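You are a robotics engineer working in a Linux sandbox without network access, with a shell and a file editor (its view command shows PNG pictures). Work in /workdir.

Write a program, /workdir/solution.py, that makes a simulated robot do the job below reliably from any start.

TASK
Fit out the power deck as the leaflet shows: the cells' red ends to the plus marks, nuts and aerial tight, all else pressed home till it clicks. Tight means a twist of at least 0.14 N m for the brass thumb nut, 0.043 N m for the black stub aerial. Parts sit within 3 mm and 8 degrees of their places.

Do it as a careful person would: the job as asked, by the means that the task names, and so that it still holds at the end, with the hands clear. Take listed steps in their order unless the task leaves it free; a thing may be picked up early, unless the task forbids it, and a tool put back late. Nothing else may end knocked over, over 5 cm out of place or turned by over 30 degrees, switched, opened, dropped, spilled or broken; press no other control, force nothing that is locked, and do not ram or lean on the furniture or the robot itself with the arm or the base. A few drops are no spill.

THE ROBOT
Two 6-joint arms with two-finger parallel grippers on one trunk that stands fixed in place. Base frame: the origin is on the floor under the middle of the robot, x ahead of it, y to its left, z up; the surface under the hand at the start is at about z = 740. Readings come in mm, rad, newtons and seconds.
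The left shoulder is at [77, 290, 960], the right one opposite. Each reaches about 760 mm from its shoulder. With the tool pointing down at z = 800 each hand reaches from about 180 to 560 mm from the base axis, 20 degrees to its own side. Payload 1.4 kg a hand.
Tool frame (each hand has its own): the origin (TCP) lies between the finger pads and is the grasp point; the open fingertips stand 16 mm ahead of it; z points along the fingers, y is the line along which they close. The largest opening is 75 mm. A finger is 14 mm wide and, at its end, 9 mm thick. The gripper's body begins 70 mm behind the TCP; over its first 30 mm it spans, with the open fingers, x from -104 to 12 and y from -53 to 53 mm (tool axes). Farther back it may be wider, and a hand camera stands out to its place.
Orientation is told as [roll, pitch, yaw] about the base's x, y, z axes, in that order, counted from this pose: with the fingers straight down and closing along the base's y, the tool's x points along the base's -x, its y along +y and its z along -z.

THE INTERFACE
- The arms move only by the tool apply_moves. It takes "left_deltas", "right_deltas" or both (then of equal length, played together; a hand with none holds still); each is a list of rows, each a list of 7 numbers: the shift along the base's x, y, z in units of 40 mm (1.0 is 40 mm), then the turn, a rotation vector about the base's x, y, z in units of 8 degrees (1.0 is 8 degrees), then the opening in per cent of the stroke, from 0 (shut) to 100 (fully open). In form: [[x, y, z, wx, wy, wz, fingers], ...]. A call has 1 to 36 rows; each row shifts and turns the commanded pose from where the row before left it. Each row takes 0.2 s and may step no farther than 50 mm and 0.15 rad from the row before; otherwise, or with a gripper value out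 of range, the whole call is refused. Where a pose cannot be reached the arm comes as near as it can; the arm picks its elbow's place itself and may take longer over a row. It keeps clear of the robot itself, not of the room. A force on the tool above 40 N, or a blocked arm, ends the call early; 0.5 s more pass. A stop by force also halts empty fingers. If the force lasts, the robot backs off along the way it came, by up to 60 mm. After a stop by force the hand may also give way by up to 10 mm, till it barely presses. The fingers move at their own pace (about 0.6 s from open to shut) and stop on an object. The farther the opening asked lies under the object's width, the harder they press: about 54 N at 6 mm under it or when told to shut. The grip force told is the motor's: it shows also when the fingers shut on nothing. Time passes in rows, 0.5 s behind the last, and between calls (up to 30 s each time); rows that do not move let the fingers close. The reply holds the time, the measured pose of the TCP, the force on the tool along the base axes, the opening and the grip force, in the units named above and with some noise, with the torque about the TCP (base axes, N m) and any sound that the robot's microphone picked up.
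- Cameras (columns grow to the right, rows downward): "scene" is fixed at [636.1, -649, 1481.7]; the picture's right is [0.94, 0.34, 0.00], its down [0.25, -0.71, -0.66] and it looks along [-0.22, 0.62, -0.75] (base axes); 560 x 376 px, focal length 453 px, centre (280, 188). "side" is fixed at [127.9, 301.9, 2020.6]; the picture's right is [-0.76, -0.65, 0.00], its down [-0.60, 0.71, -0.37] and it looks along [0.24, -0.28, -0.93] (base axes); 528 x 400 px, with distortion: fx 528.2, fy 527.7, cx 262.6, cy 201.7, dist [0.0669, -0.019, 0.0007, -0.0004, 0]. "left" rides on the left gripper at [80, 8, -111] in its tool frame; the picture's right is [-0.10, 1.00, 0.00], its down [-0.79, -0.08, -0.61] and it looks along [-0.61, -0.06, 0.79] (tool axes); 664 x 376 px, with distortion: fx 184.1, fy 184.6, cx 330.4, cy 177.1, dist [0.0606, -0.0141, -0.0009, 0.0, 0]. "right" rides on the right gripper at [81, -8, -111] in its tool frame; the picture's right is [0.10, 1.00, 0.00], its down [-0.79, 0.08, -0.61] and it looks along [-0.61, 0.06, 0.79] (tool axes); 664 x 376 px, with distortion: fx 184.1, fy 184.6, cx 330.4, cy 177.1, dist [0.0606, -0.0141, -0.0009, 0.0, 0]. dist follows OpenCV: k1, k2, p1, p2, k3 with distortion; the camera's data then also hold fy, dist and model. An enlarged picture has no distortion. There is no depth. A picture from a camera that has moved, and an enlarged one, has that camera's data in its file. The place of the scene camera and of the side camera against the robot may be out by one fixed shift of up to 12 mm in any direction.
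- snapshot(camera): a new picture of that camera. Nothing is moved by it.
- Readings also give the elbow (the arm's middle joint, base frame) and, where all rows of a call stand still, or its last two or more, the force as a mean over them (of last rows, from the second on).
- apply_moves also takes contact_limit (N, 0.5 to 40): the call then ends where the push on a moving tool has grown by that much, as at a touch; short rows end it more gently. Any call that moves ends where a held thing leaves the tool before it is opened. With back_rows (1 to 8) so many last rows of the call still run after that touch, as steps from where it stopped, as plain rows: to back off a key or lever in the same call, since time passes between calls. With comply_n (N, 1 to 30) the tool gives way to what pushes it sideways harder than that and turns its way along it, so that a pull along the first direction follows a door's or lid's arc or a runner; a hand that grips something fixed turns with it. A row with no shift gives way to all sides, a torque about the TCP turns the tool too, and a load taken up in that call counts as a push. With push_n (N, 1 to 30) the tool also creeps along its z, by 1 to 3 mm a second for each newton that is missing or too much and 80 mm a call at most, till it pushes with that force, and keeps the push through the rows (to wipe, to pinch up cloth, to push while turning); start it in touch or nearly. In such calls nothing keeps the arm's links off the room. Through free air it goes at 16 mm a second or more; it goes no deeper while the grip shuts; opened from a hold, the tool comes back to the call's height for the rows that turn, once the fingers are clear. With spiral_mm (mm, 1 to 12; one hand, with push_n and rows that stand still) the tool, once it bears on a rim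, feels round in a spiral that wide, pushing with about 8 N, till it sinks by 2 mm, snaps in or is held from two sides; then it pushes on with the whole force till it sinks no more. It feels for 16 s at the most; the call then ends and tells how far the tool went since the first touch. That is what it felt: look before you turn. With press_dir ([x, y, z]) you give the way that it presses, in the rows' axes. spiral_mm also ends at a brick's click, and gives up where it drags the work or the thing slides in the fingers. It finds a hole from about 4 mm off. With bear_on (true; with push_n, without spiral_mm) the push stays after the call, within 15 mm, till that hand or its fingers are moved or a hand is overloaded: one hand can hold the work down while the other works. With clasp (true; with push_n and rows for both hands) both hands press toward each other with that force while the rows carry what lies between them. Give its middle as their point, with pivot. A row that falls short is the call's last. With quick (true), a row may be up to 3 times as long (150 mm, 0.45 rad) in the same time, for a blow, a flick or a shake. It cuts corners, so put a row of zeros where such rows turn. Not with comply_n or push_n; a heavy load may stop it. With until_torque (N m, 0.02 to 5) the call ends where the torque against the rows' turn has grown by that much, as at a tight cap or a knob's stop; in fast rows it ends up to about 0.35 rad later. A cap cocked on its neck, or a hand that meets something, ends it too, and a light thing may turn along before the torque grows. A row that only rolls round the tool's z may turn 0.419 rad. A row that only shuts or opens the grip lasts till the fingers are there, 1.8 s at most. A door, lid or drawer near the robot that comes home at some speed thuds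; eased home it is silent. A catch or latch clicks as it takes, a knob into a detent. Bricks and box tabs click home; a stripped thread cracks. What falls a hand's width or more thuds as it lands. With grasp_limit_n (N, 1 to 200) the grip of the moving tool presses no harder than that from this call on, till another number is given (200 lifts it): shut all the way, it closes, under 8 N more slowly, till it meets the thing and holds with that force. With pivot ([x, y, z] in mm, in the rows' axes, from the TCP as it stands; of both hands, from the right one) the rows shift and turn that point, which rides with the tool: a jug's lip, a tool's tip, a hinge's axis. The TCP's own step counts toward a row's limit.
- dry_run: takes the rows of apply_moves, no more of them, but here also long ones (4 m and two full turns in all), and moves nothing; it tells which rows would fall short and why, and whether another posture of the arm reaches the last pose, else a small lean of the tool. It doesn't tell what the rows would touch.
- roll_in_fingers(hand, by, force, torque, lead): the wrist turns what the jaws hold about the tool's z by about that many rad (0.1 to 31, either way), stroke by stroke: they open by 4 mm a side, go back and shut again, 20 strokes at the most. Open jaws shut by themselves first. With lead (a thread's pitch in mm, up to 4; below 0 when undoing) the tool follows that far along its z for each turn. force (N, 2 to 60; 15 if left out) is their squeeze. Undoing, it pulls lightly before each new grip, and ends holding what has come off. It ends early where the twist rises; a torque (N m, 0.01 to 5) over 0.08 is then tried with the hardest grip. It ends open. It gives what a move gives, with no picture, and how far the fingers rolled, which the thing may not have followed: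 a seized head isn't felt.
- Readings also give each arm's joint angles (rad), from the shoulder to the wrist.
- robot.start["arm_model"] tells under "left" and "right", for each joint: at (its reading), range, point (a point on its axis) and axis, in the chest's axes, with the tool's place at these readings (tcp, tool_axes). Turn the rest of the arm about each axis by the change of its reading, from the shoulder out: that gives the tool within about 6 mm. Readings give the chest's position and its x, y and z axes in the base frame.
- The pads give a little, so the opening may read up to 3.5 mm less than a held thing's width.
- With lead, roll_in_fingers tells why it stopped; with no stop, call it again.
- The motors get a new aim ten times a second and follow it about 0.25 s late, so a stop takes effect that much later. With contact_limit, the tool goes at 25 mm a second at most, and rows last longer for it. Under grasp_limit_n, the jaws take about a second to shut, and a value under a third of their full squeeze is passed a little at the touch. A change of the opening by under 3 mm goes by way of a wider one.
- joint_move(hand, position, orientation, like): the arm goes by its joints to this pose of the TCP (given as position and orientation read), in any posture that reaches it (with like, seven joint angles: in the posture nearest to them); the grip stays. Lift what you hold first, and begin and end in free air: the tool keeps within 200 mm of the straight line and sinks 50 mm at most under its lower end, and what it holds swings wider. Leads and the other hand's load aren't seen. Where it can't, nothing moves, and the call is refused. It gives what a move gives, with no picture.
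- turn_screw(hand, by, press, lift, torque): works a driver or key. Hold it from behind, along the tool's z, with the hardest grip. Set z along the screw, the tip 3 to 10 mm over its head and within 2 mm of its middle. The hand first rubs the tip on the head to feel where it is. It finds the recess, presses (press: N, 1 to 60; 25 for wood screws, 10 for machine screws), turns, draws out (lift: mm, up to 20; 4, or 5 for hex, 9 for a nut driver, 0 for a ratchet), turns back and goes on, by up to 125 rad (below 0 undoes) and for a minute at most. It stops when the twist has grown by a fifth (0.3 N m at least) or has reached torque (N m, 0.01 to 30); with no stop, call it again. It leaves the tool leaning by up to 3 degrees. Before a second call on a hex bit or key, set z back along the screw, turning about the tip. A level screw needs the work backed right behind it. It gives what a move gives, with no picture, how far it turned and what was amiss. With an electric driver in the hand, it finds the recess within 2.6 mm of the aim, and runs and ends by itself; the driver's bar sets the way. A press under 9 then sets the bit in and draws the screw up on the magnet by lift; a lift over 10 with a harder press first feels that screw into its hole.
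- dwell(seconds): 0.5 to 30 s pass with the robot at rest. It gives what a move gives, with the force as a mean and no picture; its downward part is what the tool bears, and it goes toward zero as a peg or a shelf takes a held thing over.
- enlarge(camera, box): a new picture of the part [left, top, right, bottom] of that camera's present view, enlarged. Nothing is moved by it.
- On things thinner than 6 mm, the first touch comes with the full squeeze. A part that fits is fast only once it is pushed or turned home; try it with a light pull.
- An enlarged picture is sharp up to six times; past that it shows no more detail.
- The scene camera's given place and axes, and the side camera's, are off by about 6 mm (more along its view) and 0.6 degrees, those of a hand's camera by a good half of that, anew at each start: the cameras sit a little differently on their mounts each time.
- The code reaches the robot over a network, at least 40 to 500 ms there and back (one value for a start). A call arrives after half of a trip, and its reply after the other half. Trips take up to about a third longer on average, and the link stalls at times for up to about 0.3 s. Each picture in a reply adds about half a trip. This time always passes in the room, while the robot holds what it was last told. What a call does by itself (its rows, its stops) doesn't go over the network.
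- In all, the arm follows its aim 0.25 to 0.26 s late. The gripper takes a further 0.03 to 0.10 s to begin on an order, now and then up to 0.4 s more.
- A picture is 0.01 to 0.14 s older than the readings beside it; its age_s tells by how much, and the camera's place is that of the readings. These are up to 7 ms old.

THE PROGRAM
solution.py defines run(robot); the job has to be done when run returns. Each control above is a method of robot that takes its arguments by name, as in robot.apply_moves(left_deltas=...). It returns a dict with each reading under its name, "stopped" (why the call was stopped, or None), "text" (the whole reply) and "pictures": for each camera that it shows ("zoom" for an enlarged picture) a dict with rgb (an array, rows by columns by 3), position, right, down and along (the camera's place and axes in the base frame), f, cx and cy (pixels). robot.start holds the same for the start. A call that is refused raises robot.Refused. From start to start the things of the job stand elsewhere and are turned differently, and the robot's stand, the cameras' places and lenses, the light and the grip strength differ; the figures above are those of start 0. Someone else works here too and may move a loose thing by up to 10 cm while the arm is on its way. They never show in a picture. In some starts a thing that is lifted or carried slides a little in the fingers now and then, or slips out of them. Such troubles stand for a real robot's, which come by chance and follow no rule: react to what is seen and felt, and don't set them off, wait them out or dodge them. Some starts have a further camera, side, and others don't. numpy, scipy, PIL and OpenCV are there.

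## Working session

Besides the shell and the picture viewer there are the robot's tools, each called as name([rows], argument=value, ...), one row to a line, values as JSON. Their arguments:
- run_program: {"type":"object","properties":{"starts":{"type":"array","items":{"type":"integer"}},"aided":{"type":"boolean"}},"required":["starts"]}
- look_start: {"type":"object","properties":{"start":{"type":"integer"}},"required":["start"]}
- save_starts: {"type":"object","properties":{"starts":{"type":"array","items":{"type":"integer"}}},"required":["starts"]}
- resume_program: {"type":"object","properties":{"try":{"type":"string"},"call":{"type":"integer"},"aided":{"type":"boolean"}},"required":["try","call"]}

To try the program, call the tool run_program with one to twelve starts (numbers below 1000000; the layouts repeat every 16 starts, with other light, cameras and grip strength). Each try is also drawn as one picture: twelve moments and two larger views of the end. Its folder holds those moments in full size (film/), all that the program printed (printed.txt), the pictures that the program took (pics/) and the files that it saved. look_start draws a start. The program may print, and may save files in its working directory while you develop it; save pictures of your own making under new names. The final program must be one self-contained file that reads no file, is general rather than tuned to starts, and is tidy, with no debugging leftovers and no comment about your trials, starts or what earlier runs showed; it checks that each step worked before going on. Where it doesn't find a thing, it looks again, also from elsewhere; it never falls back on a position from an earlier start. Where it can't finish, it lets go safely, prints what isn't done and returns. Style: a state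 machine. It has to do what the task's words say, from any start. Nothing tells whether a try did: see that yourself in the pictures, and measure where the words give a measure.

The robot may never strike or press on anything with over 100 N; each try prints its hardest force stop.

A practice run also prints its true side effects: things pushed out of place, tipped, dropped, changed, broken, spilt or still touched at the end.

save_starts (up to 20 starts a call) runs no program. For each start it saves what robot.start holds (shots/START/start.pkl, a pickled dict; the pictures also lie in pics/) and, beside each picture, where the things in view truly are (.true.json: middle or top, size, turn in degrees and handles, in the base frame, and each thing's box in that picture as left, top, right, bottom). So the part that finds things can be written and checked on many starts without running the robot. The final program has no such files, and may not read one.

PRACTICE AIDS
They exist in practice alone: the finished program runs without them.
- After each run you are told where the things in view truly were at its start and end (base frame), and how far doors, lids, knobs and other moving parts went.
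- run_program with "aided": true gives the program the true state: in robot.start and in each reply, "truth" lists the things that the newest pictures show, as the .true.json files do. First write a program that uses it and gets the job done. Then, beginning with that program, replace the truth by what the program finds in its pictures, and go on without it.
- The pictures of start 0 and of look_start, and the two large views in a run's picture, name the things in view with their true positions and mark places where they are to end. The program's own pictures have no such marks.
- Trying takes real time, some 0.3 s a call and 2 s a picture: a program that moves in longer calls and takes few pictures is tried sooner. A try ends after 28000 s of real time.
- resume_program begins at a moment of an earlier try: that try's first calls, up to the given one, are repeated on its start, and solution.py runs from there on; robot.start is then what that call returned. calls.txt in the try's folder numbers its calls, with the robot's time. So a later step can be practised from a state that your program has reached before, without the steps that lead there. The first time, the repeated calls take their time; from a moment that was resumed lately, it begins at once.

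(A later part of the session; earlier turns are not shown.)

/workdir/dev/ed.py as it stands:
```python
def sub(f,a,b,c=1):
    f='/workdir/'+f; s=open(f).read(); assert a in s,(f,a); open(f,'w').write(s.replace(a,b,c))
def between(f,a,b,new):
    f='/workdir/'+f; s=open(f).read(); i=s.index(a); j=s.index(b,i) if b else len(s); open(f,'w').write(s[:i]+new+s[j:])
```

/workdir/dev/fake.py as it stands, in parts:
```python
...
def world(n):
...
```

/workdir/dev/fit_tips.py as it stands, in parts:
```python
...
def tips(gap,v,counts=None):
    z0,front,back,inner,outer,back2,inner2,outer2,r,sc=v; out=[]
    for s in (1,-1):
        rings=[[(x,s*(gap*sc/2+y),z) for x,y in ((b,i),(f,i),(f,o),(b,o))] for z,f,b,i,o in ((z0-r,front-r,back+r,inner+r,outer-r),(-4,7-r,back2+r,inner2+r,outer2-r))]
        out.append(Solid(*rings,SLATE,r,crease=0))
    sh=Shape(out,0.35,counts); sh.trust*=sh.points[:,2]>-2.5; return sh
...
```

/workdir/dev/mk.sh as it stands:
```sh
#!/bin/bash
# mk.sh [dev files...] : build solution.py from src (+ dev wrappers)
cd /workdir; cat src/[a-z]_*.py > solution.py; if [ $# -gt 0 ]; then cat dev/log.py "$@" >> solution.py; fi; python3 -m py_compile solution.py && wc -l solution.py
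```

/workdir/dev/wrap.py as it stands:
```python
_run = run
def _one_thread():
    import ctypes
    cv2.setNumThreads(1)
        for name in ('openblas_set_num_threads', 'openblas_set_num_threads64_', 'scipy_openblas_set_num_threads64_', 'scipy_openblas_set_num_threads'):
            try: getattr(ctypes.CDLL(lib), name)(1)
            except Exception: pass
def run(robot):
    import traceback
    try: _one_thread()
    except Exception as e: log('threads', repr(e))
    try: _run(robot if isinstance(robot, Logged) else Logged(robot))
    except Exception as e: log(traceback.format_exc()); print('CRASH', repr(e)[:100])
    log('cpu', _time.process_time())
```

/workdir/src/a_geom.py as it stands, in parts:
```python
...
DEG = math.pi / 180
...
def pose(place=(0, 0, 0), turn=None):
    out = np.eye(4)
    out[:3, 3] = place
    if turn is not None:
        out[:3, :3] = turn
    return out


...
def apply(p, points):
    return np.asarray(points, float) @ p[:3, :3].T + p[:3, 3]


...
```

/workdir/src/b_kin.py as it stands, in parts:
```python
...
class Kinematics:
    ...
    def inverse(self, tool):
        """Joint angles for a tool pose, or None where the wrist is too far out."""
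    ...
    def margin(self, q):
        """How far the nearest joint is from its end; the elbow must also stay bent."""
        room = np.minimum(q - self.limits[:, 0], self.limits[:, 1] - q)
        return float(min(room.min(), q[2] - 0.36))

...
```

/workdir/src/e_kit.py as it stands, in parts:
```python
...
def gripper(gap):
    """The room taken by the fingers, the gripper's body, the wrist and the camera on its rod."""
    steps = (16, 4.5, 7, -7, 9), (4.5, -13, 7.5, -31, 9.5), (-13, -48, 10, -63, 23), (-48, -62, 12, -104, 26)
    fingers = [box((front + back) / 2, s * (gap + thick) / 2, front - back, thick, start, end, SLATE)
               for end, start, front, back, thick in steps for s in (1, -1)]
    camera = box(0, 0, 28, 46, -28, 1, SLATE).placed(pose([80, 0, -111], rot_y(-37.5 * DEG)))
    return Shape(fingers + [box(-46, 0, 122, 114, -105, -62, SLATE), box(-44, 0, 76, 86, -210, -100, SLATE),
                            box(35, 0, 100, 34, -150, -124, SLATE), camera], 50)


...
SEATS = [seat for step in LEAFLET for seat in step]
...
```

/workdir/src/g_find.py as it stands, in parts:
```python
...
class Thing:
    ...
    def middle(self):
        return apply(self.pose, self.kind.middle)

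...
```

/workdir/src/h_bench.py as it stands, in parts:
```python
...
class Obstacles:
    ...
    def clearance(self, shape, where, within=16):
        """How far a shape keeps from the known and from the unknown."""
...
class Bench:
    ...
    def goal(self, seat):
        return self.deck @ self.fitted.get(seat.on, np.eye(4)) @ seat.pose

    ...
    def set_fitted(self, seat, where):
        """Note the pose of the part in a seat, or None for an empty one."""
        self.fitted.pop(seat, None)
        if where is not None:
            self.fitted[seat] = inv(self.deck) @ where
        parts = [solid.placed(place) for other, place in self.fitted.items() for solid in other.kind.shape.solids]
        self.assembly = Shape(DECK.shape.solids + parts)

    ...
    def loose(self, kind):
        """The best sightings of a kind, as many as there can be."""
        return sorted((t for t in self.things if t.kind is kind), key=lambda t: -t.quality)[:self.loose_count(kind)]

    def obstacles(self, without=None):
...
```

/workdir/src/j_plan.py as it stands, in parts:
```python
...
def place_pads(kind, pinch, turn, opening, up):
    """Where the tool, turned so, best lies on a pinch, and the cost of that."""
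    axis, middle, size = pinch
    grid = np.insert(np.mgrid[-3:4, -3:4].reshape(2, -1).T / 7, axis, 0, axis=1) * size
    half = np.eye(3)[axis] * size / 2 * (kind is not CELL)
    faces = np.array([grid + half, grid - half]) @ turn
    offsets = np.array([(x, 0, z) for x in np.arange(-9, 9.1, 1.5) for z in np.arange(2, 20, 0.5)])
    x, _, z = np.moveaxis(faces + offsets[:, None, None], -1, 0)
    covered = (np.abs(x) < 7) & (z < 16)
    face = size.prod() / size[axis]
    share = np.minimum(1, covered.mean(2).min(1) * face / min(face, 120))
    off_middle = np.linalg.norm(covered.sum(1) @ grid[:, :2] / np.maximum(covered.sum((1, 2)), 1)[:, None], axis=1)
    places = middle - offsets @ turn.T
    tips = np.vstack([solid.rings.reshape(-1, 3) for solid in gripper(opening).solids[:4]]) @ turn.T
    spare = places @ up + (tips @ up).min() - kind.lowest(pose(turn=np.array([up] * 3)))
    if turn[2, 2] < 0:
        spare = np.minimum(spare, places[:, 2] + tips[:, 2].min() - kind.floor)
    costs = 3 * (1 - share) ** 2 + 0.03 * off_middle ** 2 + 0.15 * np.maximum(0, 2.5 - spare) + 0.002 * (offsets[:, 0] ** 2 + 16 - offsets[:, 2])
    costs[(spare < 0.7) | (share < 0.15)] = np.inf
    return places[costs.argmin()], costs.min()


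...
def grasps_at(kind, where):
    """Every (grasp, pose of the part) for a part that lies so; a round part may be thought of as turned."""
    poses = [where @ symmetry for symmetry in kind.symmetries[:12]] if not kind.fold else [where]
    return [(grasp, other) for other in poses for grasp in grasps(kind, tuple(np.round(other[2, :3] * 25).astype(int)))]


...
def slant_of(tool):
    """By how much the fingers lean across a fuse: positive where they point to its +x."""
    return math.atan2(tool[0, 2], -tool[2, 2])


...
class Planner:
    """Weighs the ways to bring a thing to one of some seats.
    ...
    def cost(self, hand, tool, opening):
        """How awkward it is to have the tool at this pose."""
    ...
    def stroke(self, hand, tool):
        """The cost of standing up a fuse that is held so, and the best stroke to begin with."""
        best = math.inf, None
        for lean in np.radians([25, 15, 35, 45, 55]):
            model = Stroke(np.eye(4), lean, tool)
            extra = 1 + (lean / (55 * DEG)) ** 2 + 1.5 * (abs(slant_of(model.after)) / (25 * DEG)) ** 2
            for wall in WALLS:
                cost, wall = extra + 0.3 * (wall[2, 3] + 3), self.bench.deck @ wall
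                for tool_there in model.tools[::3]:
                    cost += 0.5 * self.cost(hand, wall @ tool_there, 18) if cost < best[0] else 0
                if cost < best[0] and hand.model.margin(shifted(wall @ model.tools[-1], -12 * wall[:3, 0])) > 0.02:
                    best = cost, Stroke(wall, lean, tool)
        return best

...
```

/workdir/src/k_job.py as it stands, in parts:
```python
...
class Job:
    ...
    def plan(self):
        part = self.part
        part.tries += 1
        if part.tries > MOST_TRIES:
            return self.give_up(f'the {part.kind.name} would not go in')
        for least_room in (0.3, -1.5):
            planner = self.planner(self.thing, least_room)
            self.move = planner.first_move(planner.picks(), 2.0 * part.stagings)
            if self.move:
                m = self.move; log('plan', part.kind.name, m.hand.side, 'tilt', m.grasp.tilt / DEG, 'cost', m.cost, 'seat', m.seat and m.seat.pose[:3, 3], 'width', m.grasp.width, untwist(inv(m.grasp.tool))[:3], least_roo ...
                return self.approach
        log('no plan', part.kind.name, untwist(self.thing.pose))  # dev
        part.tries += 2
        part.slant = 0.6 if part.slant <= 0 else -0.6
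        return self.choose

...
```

```bash
cd /workdir && python3 - <<'E'
exec(open('dev/ed.py').read())
sub('src/j_plan.py','places[:, 2] + tips[:, 2].min() - kind.floor)','places[:, 2] + tips[:16, 2].min() - kind.floor)')
E
export OPENBLAS_NUM_THREADS=1; (timeout 550 python3 dev/fake.py 0 1 2 3 4 5 6 7 > /tmp/f1.txt 2>&1 & timeout 550 python3 dev/fake.py 8 9 10 11 12 13 14 15 > /tmp/f2.txt 2>&1; wait); cat /tmp/f1.txt /tmp/f2.txt | sed 's/boar.*clam/../'
```

```text
0 .. R0(0.0) char R0(0.5) driv R0(0.0) driv R0(0.1) fuse R128(11.0)> fuse R41(4.0) P115,-46/35/35 r4(0.7) fuse R90(9.3)> fuse R41(3.9) P115,-46/35/35 r4(0.7) rela R8(0.3) rece L0(5.2)> rece L0(2.2) link R0(0.0) aeri R30(3.4)> aeri R0(0.1) s30 calls 606 rows 2824 t 1292 None 0 87s
1 .. R15(0.7) char R8(1.0) driv R0(0.0) driv L0(0.1) fuse R98(7.1)> fuse L41(3.6) P0,-55/45/41 r2(0.4) fuse L49(4.2) P106,-55/45/45 r2(0.7) rela R0(0.2) rece R22(2.4) link R0(1.1) aeri R15(3.4)> aeri L0(0.1) s29 calls 545 rows 2812 t 1216 None 0 60s
2 .. L0(0.0) char R0(3.8)> char R0(0.5) driv L0(0.0) driv L0(0.1) fuse R75(6.7) P-115,-46/55/55 r18(1.2) fuse L75(4.7) P115,-46/55/55 r18(1.6) rela L0(0.2) rece L15(3.0) link R0(0.0) aeri R30(3.4)> aeri L0(0.1) s29 calls 564 rows 2952 t 1267 None 0 59s
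3 .. R8(0.5) char R0(0.5) driv R8(0.1) driv R0(0.1) fuse R52(4.3) P115,-46/45/45 r6(0.7) fuse R90(7.2)> fuse R41(3.9) P115,-46/35/35 r4(0.7) rela L0(0.2) rece L0(2.2) link R0(0.0) aeri R30(3.4)> aeri R0(0.1) s29 calls 599 rows 2832 t 1285 None 0 92s
4 .. R0(0.0) char R0(0.5) driv R15(0.6) driv R0(0.1) fuse R68(5.3) P115,-46/55/55 r10(1.2) fuse R75(6.4) P-115,-46/55/55 r22(2.2) P115,46/35/22 r2(0.7) rela R8(0.3) rece L0(3.5) link R0(0.0) aeri R0(1.2) s29 calls 575 rows 2809 t 1252 None 0 56s
5 .. R15(0.7) char L0(0.5) driv R0(0.0) driv R22(1.5) fuse L52(4.1) P0,-55/55/52 r2(0.7) fuse R98(7.5)> fuse R41(3.9) P115,-46/35/35 r4(0.7) rela L8(0.3) rece L8(2.4) link L52(3.5)> link R0(0.0) aeri R0(0.1) s29 calls 580 rows 3012 t 1298 None 0 62s
6 .. R8(0.6) char R0(0.5) driv R8(0.5) driv R0(0.1) fuse L128(10.0)> fuse R41(3.8) P115,-46/35/35 r4(0.6) fuse R120(8.3)> fuse R41(3.9) P115,-46/35/35 r4(0.7) rela R0(0.2) rece L8(0.9) link R0(0.0) aeri R0(0.1) s30 calls 604 rows 3064 t 1338 None 0 46s
7 .. R15(0.7) char L22(4.5)> char L0(0.5) driv L8(0.1) driv L0(0.1) fuse R120(9.0)> fuse L41(3.6) P0,-55/45/41 r2(0.3) fuse R75(6.2) P-115,-46/55/55 r18(1.5) rela R30(1.7) rece L0(2.2) link R0(0.0) aeri R0(0.1) s29 calls 580 rows 2946 t 1285 None 0 44s
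8 .. R15(0.7) char L0(0.5) driv R8(0.1) driv R0(0.1) fuse L90(6.9)> fuse L41(3.6) P0,-55/45/41 r2(0.3) fuse L90(7.2)> fuse R41(3.9) P115,-46/35/35 r4(0.7) rela R0(0.2) rece L30(2.3) link R0(0.0) aeri R0(0.1) s29 calls 547 rows 2724 t 1201 None 0 76s
9 .. R0(1.7) char R30(4.3)> char R0(0.5) driv R0(0.0) driv R0(0.1) fuse R98(7.1)> fuse R41(3.5) P115,-46/35/35 r4(0.6) fuse R41(4.1) P115,-46/35/35 r4(0.7) rela R0(0.2) rece L22(2.3) link R0(0.0) aeri R0(0.1) s30 calls 556 rows 2586 t 1184 None 0 45s
10 .. R8(2.7) char R8(0.9) driv R0(0.0) driv R0(0.1) fuse R68(4.5) P115,-46/55/55 r10(1.2) fuse R68(4.5) P115,-46/55/55 r10(0.8) rela R0(0.2) rece R0(5.4)> rece L0(2.2) link R22(1.3) aeri R0(0.1) s29 calls 584 rows 2955 t 1292 None 0 79s
11 .. R8(2.8) char R0(0.5) driv R0(0.0) driv R0(0.1) fuse L41(3.6) P0,-55/45/41 r2(0.4) fuse R68(4.5) P115,-46/55/55 r10(0.8) rela R22(1.5) rece L8(5.3)> rece L0(2.2) link R22(1.3) aeri R0(0.1) s29 calls 575 rows 3053 t 1301 None 0 55s
12 .. L0(0.0) char L8(1.3) driv L0(0.0) driv L0(0.1) fuse L82(6.7) P115,-46/55/55 r26(1.9) P115,-46/25/25 r2(0.67336965) no plan red fuse [225.97 355.73 742.7   -1.6    0.9    1.6 ] no plan red fuse [225.97 355.73 742.7   -1.6    0.9    1.6 ] no plan red fuse [225.97 355.73 742.7   -1.6    0.9    1.6 ] no plan red fuse [225.97 355.73 742.7   -1.6    0.9    1.6 ] no plan red fuse [225.97 355.73 742.7   -1.6    0.9    1.6 ] calls 388 rows 1862 t 838 the red fuse would not go in 5 28s
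13 .. R15(0.7) char R8(1.3) driv R0(0.0) driv R0(0.1) fuse L75(9.4)> fuse L41(3.6) P0,-55/45/41 r2(0.3) fuse L75(7.7)> fuse R41(3.9) P115,-46/35/35 r4(0.7) rela R0(0.2) rece L0(2.2) link R0(0.0) aeri R0(0.1) s29 calls 561 rows 2744 t 1222 None 0 60s
14 .. R38(2.8) char L0(0.5) driv R52(3.4)> driv R0(0.0) driv L0(0.1) fuse L68(4.4) P115,-46/55/55 r10(0.8) fuse L90(15.8) P115,-46/55/55 r37(2.1) P115,-46/35/35 r0(0.7) rela R0(0.2) rece L0(2.2) link R0(0.0) aeri R0(0.1) s29 calls 563 rows 2937 t 1263 None 0 61s
15 .. R0(0.0) char R0(0.5) driv L0(0.2) driv R0(0.3) fuse L56(4.4) P0,-55/55/55 r1(0.6) fuse R41(4.8) P115,-46/35/35 r4(0.7) rela R0(0.2) rece L15(2.7) link R0(0.0) aeri R0(0.1) s29 calls 549 rows 2836 t 1226 None 0 42s
```

```bash
cd /workdir && cat > /tmp/q.py <<'E'
import sys; sys.argv=sys.argv[:1]
exec(open('/workdir/dev/fake.py').read().split("if __name__")[0])
r,job=world(12); b=job.bench
for s in SEATS:
    if s.kind is RED_FUSE: break
    b.things.remove(b.loose(s.kind)[0]); b.set_fitted(s,b.goal(s))
t=b.loose(RED_FUSE)[0]; P=Planner(b,job.able_hands,t,[s],[]); h=job.hands[0]
print(t.pose.round(2), h.kinematics.foot, h.kinematics.limits.round(2))
for g,start in grasps_at(RED_FUSE,t.pose):
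    tool=start@g.tool; q=h.kinematics.inverse(tool)
    if g.opening<31 and abs(tool[2,1])<.01: print('%.0f'%(slant_of(g.tool)/DEG),'x',tool[:3,0].round(1),'cost %.1f'%g.cost,'m %.2f'%h.model.margin(tool),None if q is None else '%.2f'%h.kinematics.margin(q),P.obstacles.clearance(gripper(g.opening),tool).round(1),'%.1f'%P.cost(h,tool,g.opening), 'low %.1f'%(apply(tool,gripper(g.opening).corners)[:,2].min()-740),'minx %.0f'%apply(tool,gripper(g.opening).corners)[:,0].min())
print([(x.kind.name,x.middle.round()) for x in b.things])
E
OPENBLAS_NUM_THREADS=1 python3 /tmp/q.py
```

```text
[[ -0.    -0.86  -0.52 225.97]
 [  0.    -0.52   0.86 355.73]
 [ -1.     0.     0.   742.7 ]
 [  0.     0.     0.     1.  ]] [ 59.9 300.1   0. ] [[-2.58  3.02]
 [-1.54  2.06]
 [ 0.03  3.05]
 [-1.54  1.54]
 [ 0.03  3.11]
 [-2.06  2.06]]
90 x [ 0.5 -0.9  0. ] cost 0.3 m -1.00 0.29 [16. 16.] inf low 0.7 minx 115
90 x [-0.5  0.9  0. ] cost 0.3 m -1.00 0.34 [-1.1 16. ] inf low 0.7 minx 143
98 x [ 0.5 -0.8 -0.1] cost 0.5 m -1.00 0.29 [16. 16.] inf low 1.0 minx 120
82 x [ 0.5 -0.8  0.1] cost 0.5 m -1.00 0.31 [16. 16.] inf low 1.0 minx 108
82 x [-0.5  0.8 -0.1] cost 0.5 m -1.00 0.30 [ 1.5 16. ] inf low 1.0 minx 135
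98 x [-0.5  0.8  0.1] cost 0.5 m 0.39 0.39 [-5.4 16. ] inf low 1.0 minx 153
90 x [ 0.5 -0.9  0. ] cost 0.8 m -1.00 0.29 [16. 16.] inf low 0.7 minx 115
90 x [-0.5  0.9  0. ] cost 0.8 m -1.00 0.34 [-0.5 16. ] inf low 0.7 minx 143
105 x [ 0.5 -0.8 -0.3] cost 0.8 m -1.00 0.31 [16. 16.] inf low 0.8 minx 126
75 x [ 0.5 -0.8  0.3] cost 0.8 m -1.00 0.35 [16. 16.] inf low 0.8 minx 102
75 x [-0.5  0.8 -0.3] cost 0.8 m -1.00 0.29 [ 5.6 16. ] inf low 0.8 minx 127
105 x [-0.5  0.8  0.3] cost 0.8 m 0.45 0.45 [-8.5 16. ] inf low 0.8 minx 163
98 x [ 0.5 -0.8 -0.1] cost 1.0 m -1.00 0.29 [16. 16.] inf low 1.0 minx 120
82 x [ 0.5 -0.8  0.1] cost 1.0 m -1.00 0.31 [16. 16.] inf low 1.0 minx 108
82 x [-0.5  0.8 -0.1] cost 1.0 m -1.00 0.30 [ 2.1 16. ] inf low 1.0 minx 135
98 x [-0.5  0.8  0.1] cost 1.0 m 0.39 0.39 [-5.4 16. ] inf low 1.0 minx 153
112 x [ 0.5 -0.8 -0.4] cost 1.3 m -1.00 0.18 [16. 16.] inf low 0.7 minx 133
112 x [-0.5  0.8  0.4] cost 1.3 m 0.53 0.53 [-11.1  16. ] inf low 0.7 minx 174
68 x [ 0.5 -0.8  0.4] cost 1.3 m -1.00 0.40 [16.  13.2] inf low 1.1 minx 96
68 x [-0.5  0.8 -0.4] cost 1.3 m -1.00 0.29 [14.9 16. ] inf low 1.1 minx 121
105 x [ 0.5 -0.8 -0.3] cost 1.3 m -1.00 0.31 [16. 16.] inf low 0.8 minx 126
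75 x [ 0.5 -0.8  0.3] cost 1.3 m -1.00 0.35 [16. 16.] inf low 0.8 minx 102
75 x [-0.5  0.8 -0.3] cost 1.3 m -1.00 0.29 [ 5.8 16. ] inf low 0.8 minx 127
105 x [-0.5  0.8  0.3] cost 1.3 m 0.45 0.45 [-9.6 16. ] inf low 0.8 minx 163
120 x [ 0.4 -0.7 -0.5] cost 1.4 m -1.00 0.02 [15.1 16. ] inf low 0.7 minx 141
60 x [-0.4  0.7 -0.5] cost 1.4 m -1.00 0.31 [15.2  9.9] inf low 0.7 minx 116
56 x [-0.4  0.7 -0.6] cost 1.6 m -1.00 0.23 [15.4  1.2] inf low 0.9 minx 114
128 x [ 0.4 -0.7 -0.6] cost 1.6 m -1.00 -0.13 [11.1 16. ] inf low 0.8 minx 149
34 x [-0.3  0.5 -0.8] cost 1.7 m -1.00 -0.31 [ 16. -12.] inf low -5.2 minx 90
49 x [-0.4  0.6 -0.7] cost 1.7 m -1.00 0.04 [16.  -8.3] inf low 0.8 minx 108
41 x [-0.3  0.6 -0.8] cost 1.7 m -1.00 -0.13 [16.  -8.7] inf low 0.8 minx 98
142 x [ 0.3 -0.5 -0.8] cost 1.7 m -0.44 -0.44 [-5.9 16. ] inf low 0.7 minx 167
38 x [-0.3  0.5 -0.8] cost 1.7 m -1.00 -0.23 [16.  -9.5] inf low 0.7 minx 93
112 x [ 0.5 -0.8 -0.4] cost 1.8 m -1.00 0.18 [16. 16.] inf low 0.7 minx 133
112 x [-0.5  0.8  0.4] cost 1.8 m 0.53 0.53 [-11.  16.] inf low 0.7 minx 174
135 x [ 0.4 -0.6 -0.7] cost 1.8 m -1.00 -0.28 [ 5.8 16. ] inf low 0.9 minx 157
52 x [-0.4  0.7 -0.6] cost 1.8 m -1.00 0.13 [16.  -1.2] inf low 1.1 minx 112
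68 x [ 0.5 -0.8  0.4] cost 1.8 m -1.00 0.40 [16.  13.2] inf low 1.1 minx 96
68 x [-0.5  0.8 -0.4] cost 1.8 m -1.00 0.29 [15.1 16. ] inf low 1.1 minx 121
45 x [-0.4  0.6 -0.7] cost 1.8 m -1.00 -0.04 [ 16.  -10.4] inf low 0.9 minx 104
120 x [ 0.4 -0.7 -0.5] cost 1.9 m -1.00 0.02 [15.1 16. ] inf low 0.7 minx 141
60 x [-0.4  0.7 -0.5] cost 1.9 m -1.00 0.31 [15.7  9.9] inf low 0.7 minx 116
56 x [-0.4  0.7 -0.6] cost 2.1 m -1.00 0.23 [15.7  1.2] inf low 0.9 minx 114
128 x [ 0.4 -0.7 -0.6] cost 2.1 m -1.00 -0.13 [11.1 16. ] inf low 0.8 minx 149
34 x [-0.3  0.5 -0.8] cost 2.2 m -1.00 -0.31 [ 16. -12.] inf low -5.2 minx 90
49 x [-0.4  0.6 -0.7] cost 2.2 m -1.00 0.04 [16.  -8.3] inf low 0.8 minx 108
41 x [-0.3  0.6 -0.8] cost 2.2 m -1.00 -0.13 [16.  -8.7] inf low 0.8 minx 98
142 x [ 0.3 -0.5 -0.8] cost 2.2 m -0.44 -0.44 [-5.9 16. ] inf low 0.7 minx 167
38 x [-0.3  0.5 -0.8] cost 2.2 m -1.00 -0.23 [16.  -9.5] inf low 0.7 minx 93
135 x [ 0.4 -0.6 -0.7] cost 2.3 m -1.00 -0.28 [ 5.8 16. ] inf low 0.9 minx 157
52 x [-0.4  0.7 -0.6] cost 2.3 m -1.00 0.13 [16.  -1.2] inf low 1.1 minx 112
45 x [-0.4  0.6 -0.7] cost 2.3 m -1.00 -0.04 [ 16.  -10.4] inf low 0.9 minx 104
[('red fuse', array([221., 364., 743.])), ('relay', array([658., 301., 752.])), ('receiver', array([234., 227., 750.])), ('aerial', array([577., 378., 771.])), ('arming link', array([609., 126., 757.]))]
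```

```bash
cd /workdir; python3 -c "
import cv2,glob,numpy as np
ims=[cv2.resize(cv2.imread(f),None,fx=1.5,fy=1.5,interpolation=cv2.INTER_CUBIC) for f in sorted(glob.glob('shots/12/pics/000_s*.png'))]
h=max(i.shape[0] for i in ims); cv2.imwrite('pics/m.png',np.hstack([np.pad(i,((0,h-i.shape[0]),(0,0),(0,0))) for i in ims]))"
```

```text
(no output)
```

View /workdir/pics/m.png

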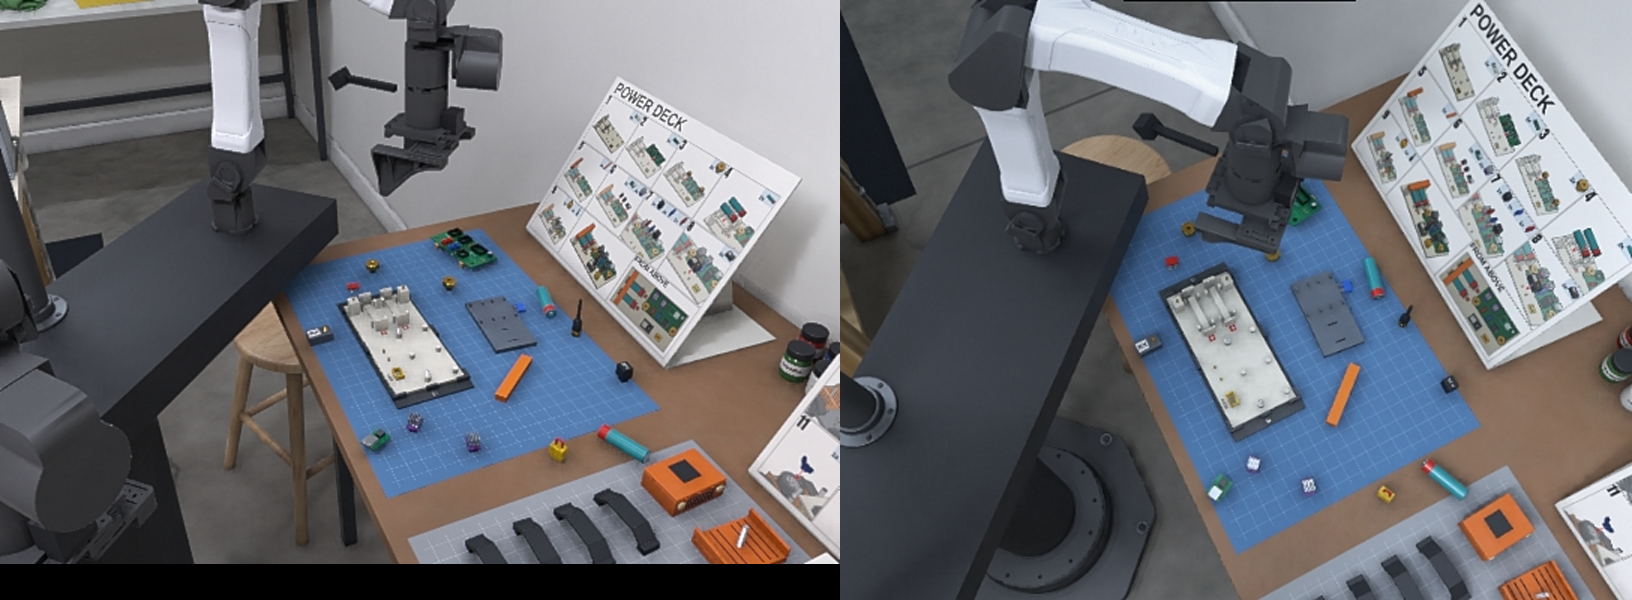

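```bash
cd /workdir && python3 - <<'E'
exec(open('dev/ed.py').read())
sub('src/e_kit.py','(-13, -48, 10, -63, 23), (-48','(-13, -30, 8.5, -46, 15), (-30, -48, 10, -62, 22), (-48')
sub('src/j_plan.py','extra = 1 + (lean / (55 * DEG)) ** 2 +','extra = 1 + (lean / (55 * DEG)) ** 2 + 1.5 * (lean > 50 * DEG) +')
E
export OPENBLAS_NUM_THREADS=1 ONLY=fuse; (timeout 550 python3 dev/fake.py 0 1 2 3 4 5 6 7 > /tmp/f1.txt 2>&1 & timeout 550 python3 dev/fake.py 8 9 10 11 12 13 14 15 > /tmp/f2.txt 2>&1; wait); cat /tmp/f1.txt /tmp/f2.txt | sed 's/boar.*clam/../' | cut -c1-200
```

```text
0 fuse R128(10.8)> fuse R41(4.0) P0,-55/35/35 r4(0.7) fuse R90(7.2)> fuse R41(3.9) P0,-55/35/35 r4(0.7)  calls 114 rows 470 t 231 None 0 14s
1 fuse R98(7.0)> fuse L41(3.4) P0,-55/35/35 r4(0.5) fuse L41(3.9) P0,-55/35/35 r4(0.7)  calls 95 rows 406 t 195 None 0 17s
2 fuse R90(7.3)> fuse L41(3.4) P0,-55/35/35 r4(0.4) fuse L75(6.1) P115,-46/45/45 r28(1.9) P115,-46/25/25 r5(0.7)  calls 107 rows 429 t 214 None 0 18s
3 fuse R52(4.3) P115,-46/45/45 r6(0.7) fuse R90(7.2)> fuse L41(3.9) P0,-55/35/35 r4(0.7)  calls 96 rows 384 t 192 None 0 23s
4 fuse R68(6.7) P115,-46/45/45 r20(1.7) fuse R90(7.2)> fuse L41(3.9) P0,-55/35/35 r4(0.7)  calls 97 rows 383 t 193 None 0 23s
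5 fuse L52(4.1) P0,-55/45/45 r6(0.7) fuse R98(7.5)> fuse R41(3.9) P0,-55/35/35 r4(0.7)  calls 96 rows 401 t 195 None 0 17s
6 fuse L128(10.0)> fuse R41(3.8) P0,-55/35/35 r4(0.6) fuse R120(8.3)> fuse R41(3.9) P0,-55/35/35 r4(0.7)  calls 116 rows 558 t 251 None 0 12s
7 fuse R112(8.4)> fuse L41(3.4) P0,-55/35/35 r4(0.4) fuse R82(7.4)> fuse L41(3.9) P0,-55/35/35 r4(0.7)  calls 116 rows 542 t 248 None 0 14s
8 fuse L90(6.8)> fuse L41(3.4) P0,-55/35/35 r4(0.4) fuse L90(7.2)> fuse R41(3.9) P0,-55/35/35 r4(0.7)  calls 115 rows 498 t 238 None 0 24s
9 fuse R98(7.1)> fuse R41(3.5) P-0,-55/35/35 r4(0.6) fuse R41(3.9) P-0,-55/35/35 r4(0.7)  calls 95 rows 398 t 194 None 0 12s
10 fuse R56(5.2) P115,-46/45/45 r9(1.2) fuse R68(5.8) P115,-46/45/45 r20(1.8) P115,-46/15/15 r8(0.8)  calls 88 rows 320 t 170 None 0 14s
11 fuse L41(3.4) P0,-55/35/35 r4(0.5) fuse R56(4.6) P115,-46/45/45 r9(0.8)  calls 79 rows 298 t 154 None 0 13s
12 fuse L90(6.8)> fuse L41(3.4) P0,-55/35/35 r4(0.6661006) no plan red fuse [225.97 355.73 742.7   -1.6    0.9    1.6 ] no plan red fuse [225.97 355.73 742.7   -1.6    0.9    1.6 ] no plan red fuse [2
13 fuse L75(9.2)> fuse L41(3.4) P0,-55/35/35 r4(0.4) fuse L68(6.9) P0,-55/55/55 r14(1.0)  calls 95 rows 342 t 182 None 0 14s
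14 fuse L68(5.2) P115,-46/45/45 r20(1.3) fuse L90(16.1)> fuse R41(3.9) P0,-55/35/35 r4(0.7)  calls 97 rows 409 t 198 None 0 16s
15 fuse L56(5.4) P0,-55/45/45 r9(1.0) fuse R41(4.8) P0,-55/35/35 r4(0.7)  calls 78 rows 294 t 152 None 0 10s
```

```bash
cd /workdir && python3 - <<'E'
exec(open('dev/ed.py').read())
sub('src/k_job.py','for least_room in (0.3, -1.5):','for least_room in (0.3, -1.5, -6):')
E
cat > dev/var.py <<'E'
def variant(n):
    global LIMIT, TRIES
    LIMIT=6000; TRIES=7
E
export OPENBLAS_NUM_THREADS=1; ONLY=fuse python3 dev/fake.py 12 | cut -c1-300; dev/mk.sh dev/x_run.py dev/t3.py dev/var.py dev/wrap.py
```

```text
12 fuse L90(6.8)> fuse L41(3.4) P0,-55/35/35 r4(0.6661006) fuse L98(15.8)> fuse L41(3.9) P0,-55/35/35 r4(0.6986697)  calls 113 rows 440 t 224 None 0 16s
2757 solution.py
```

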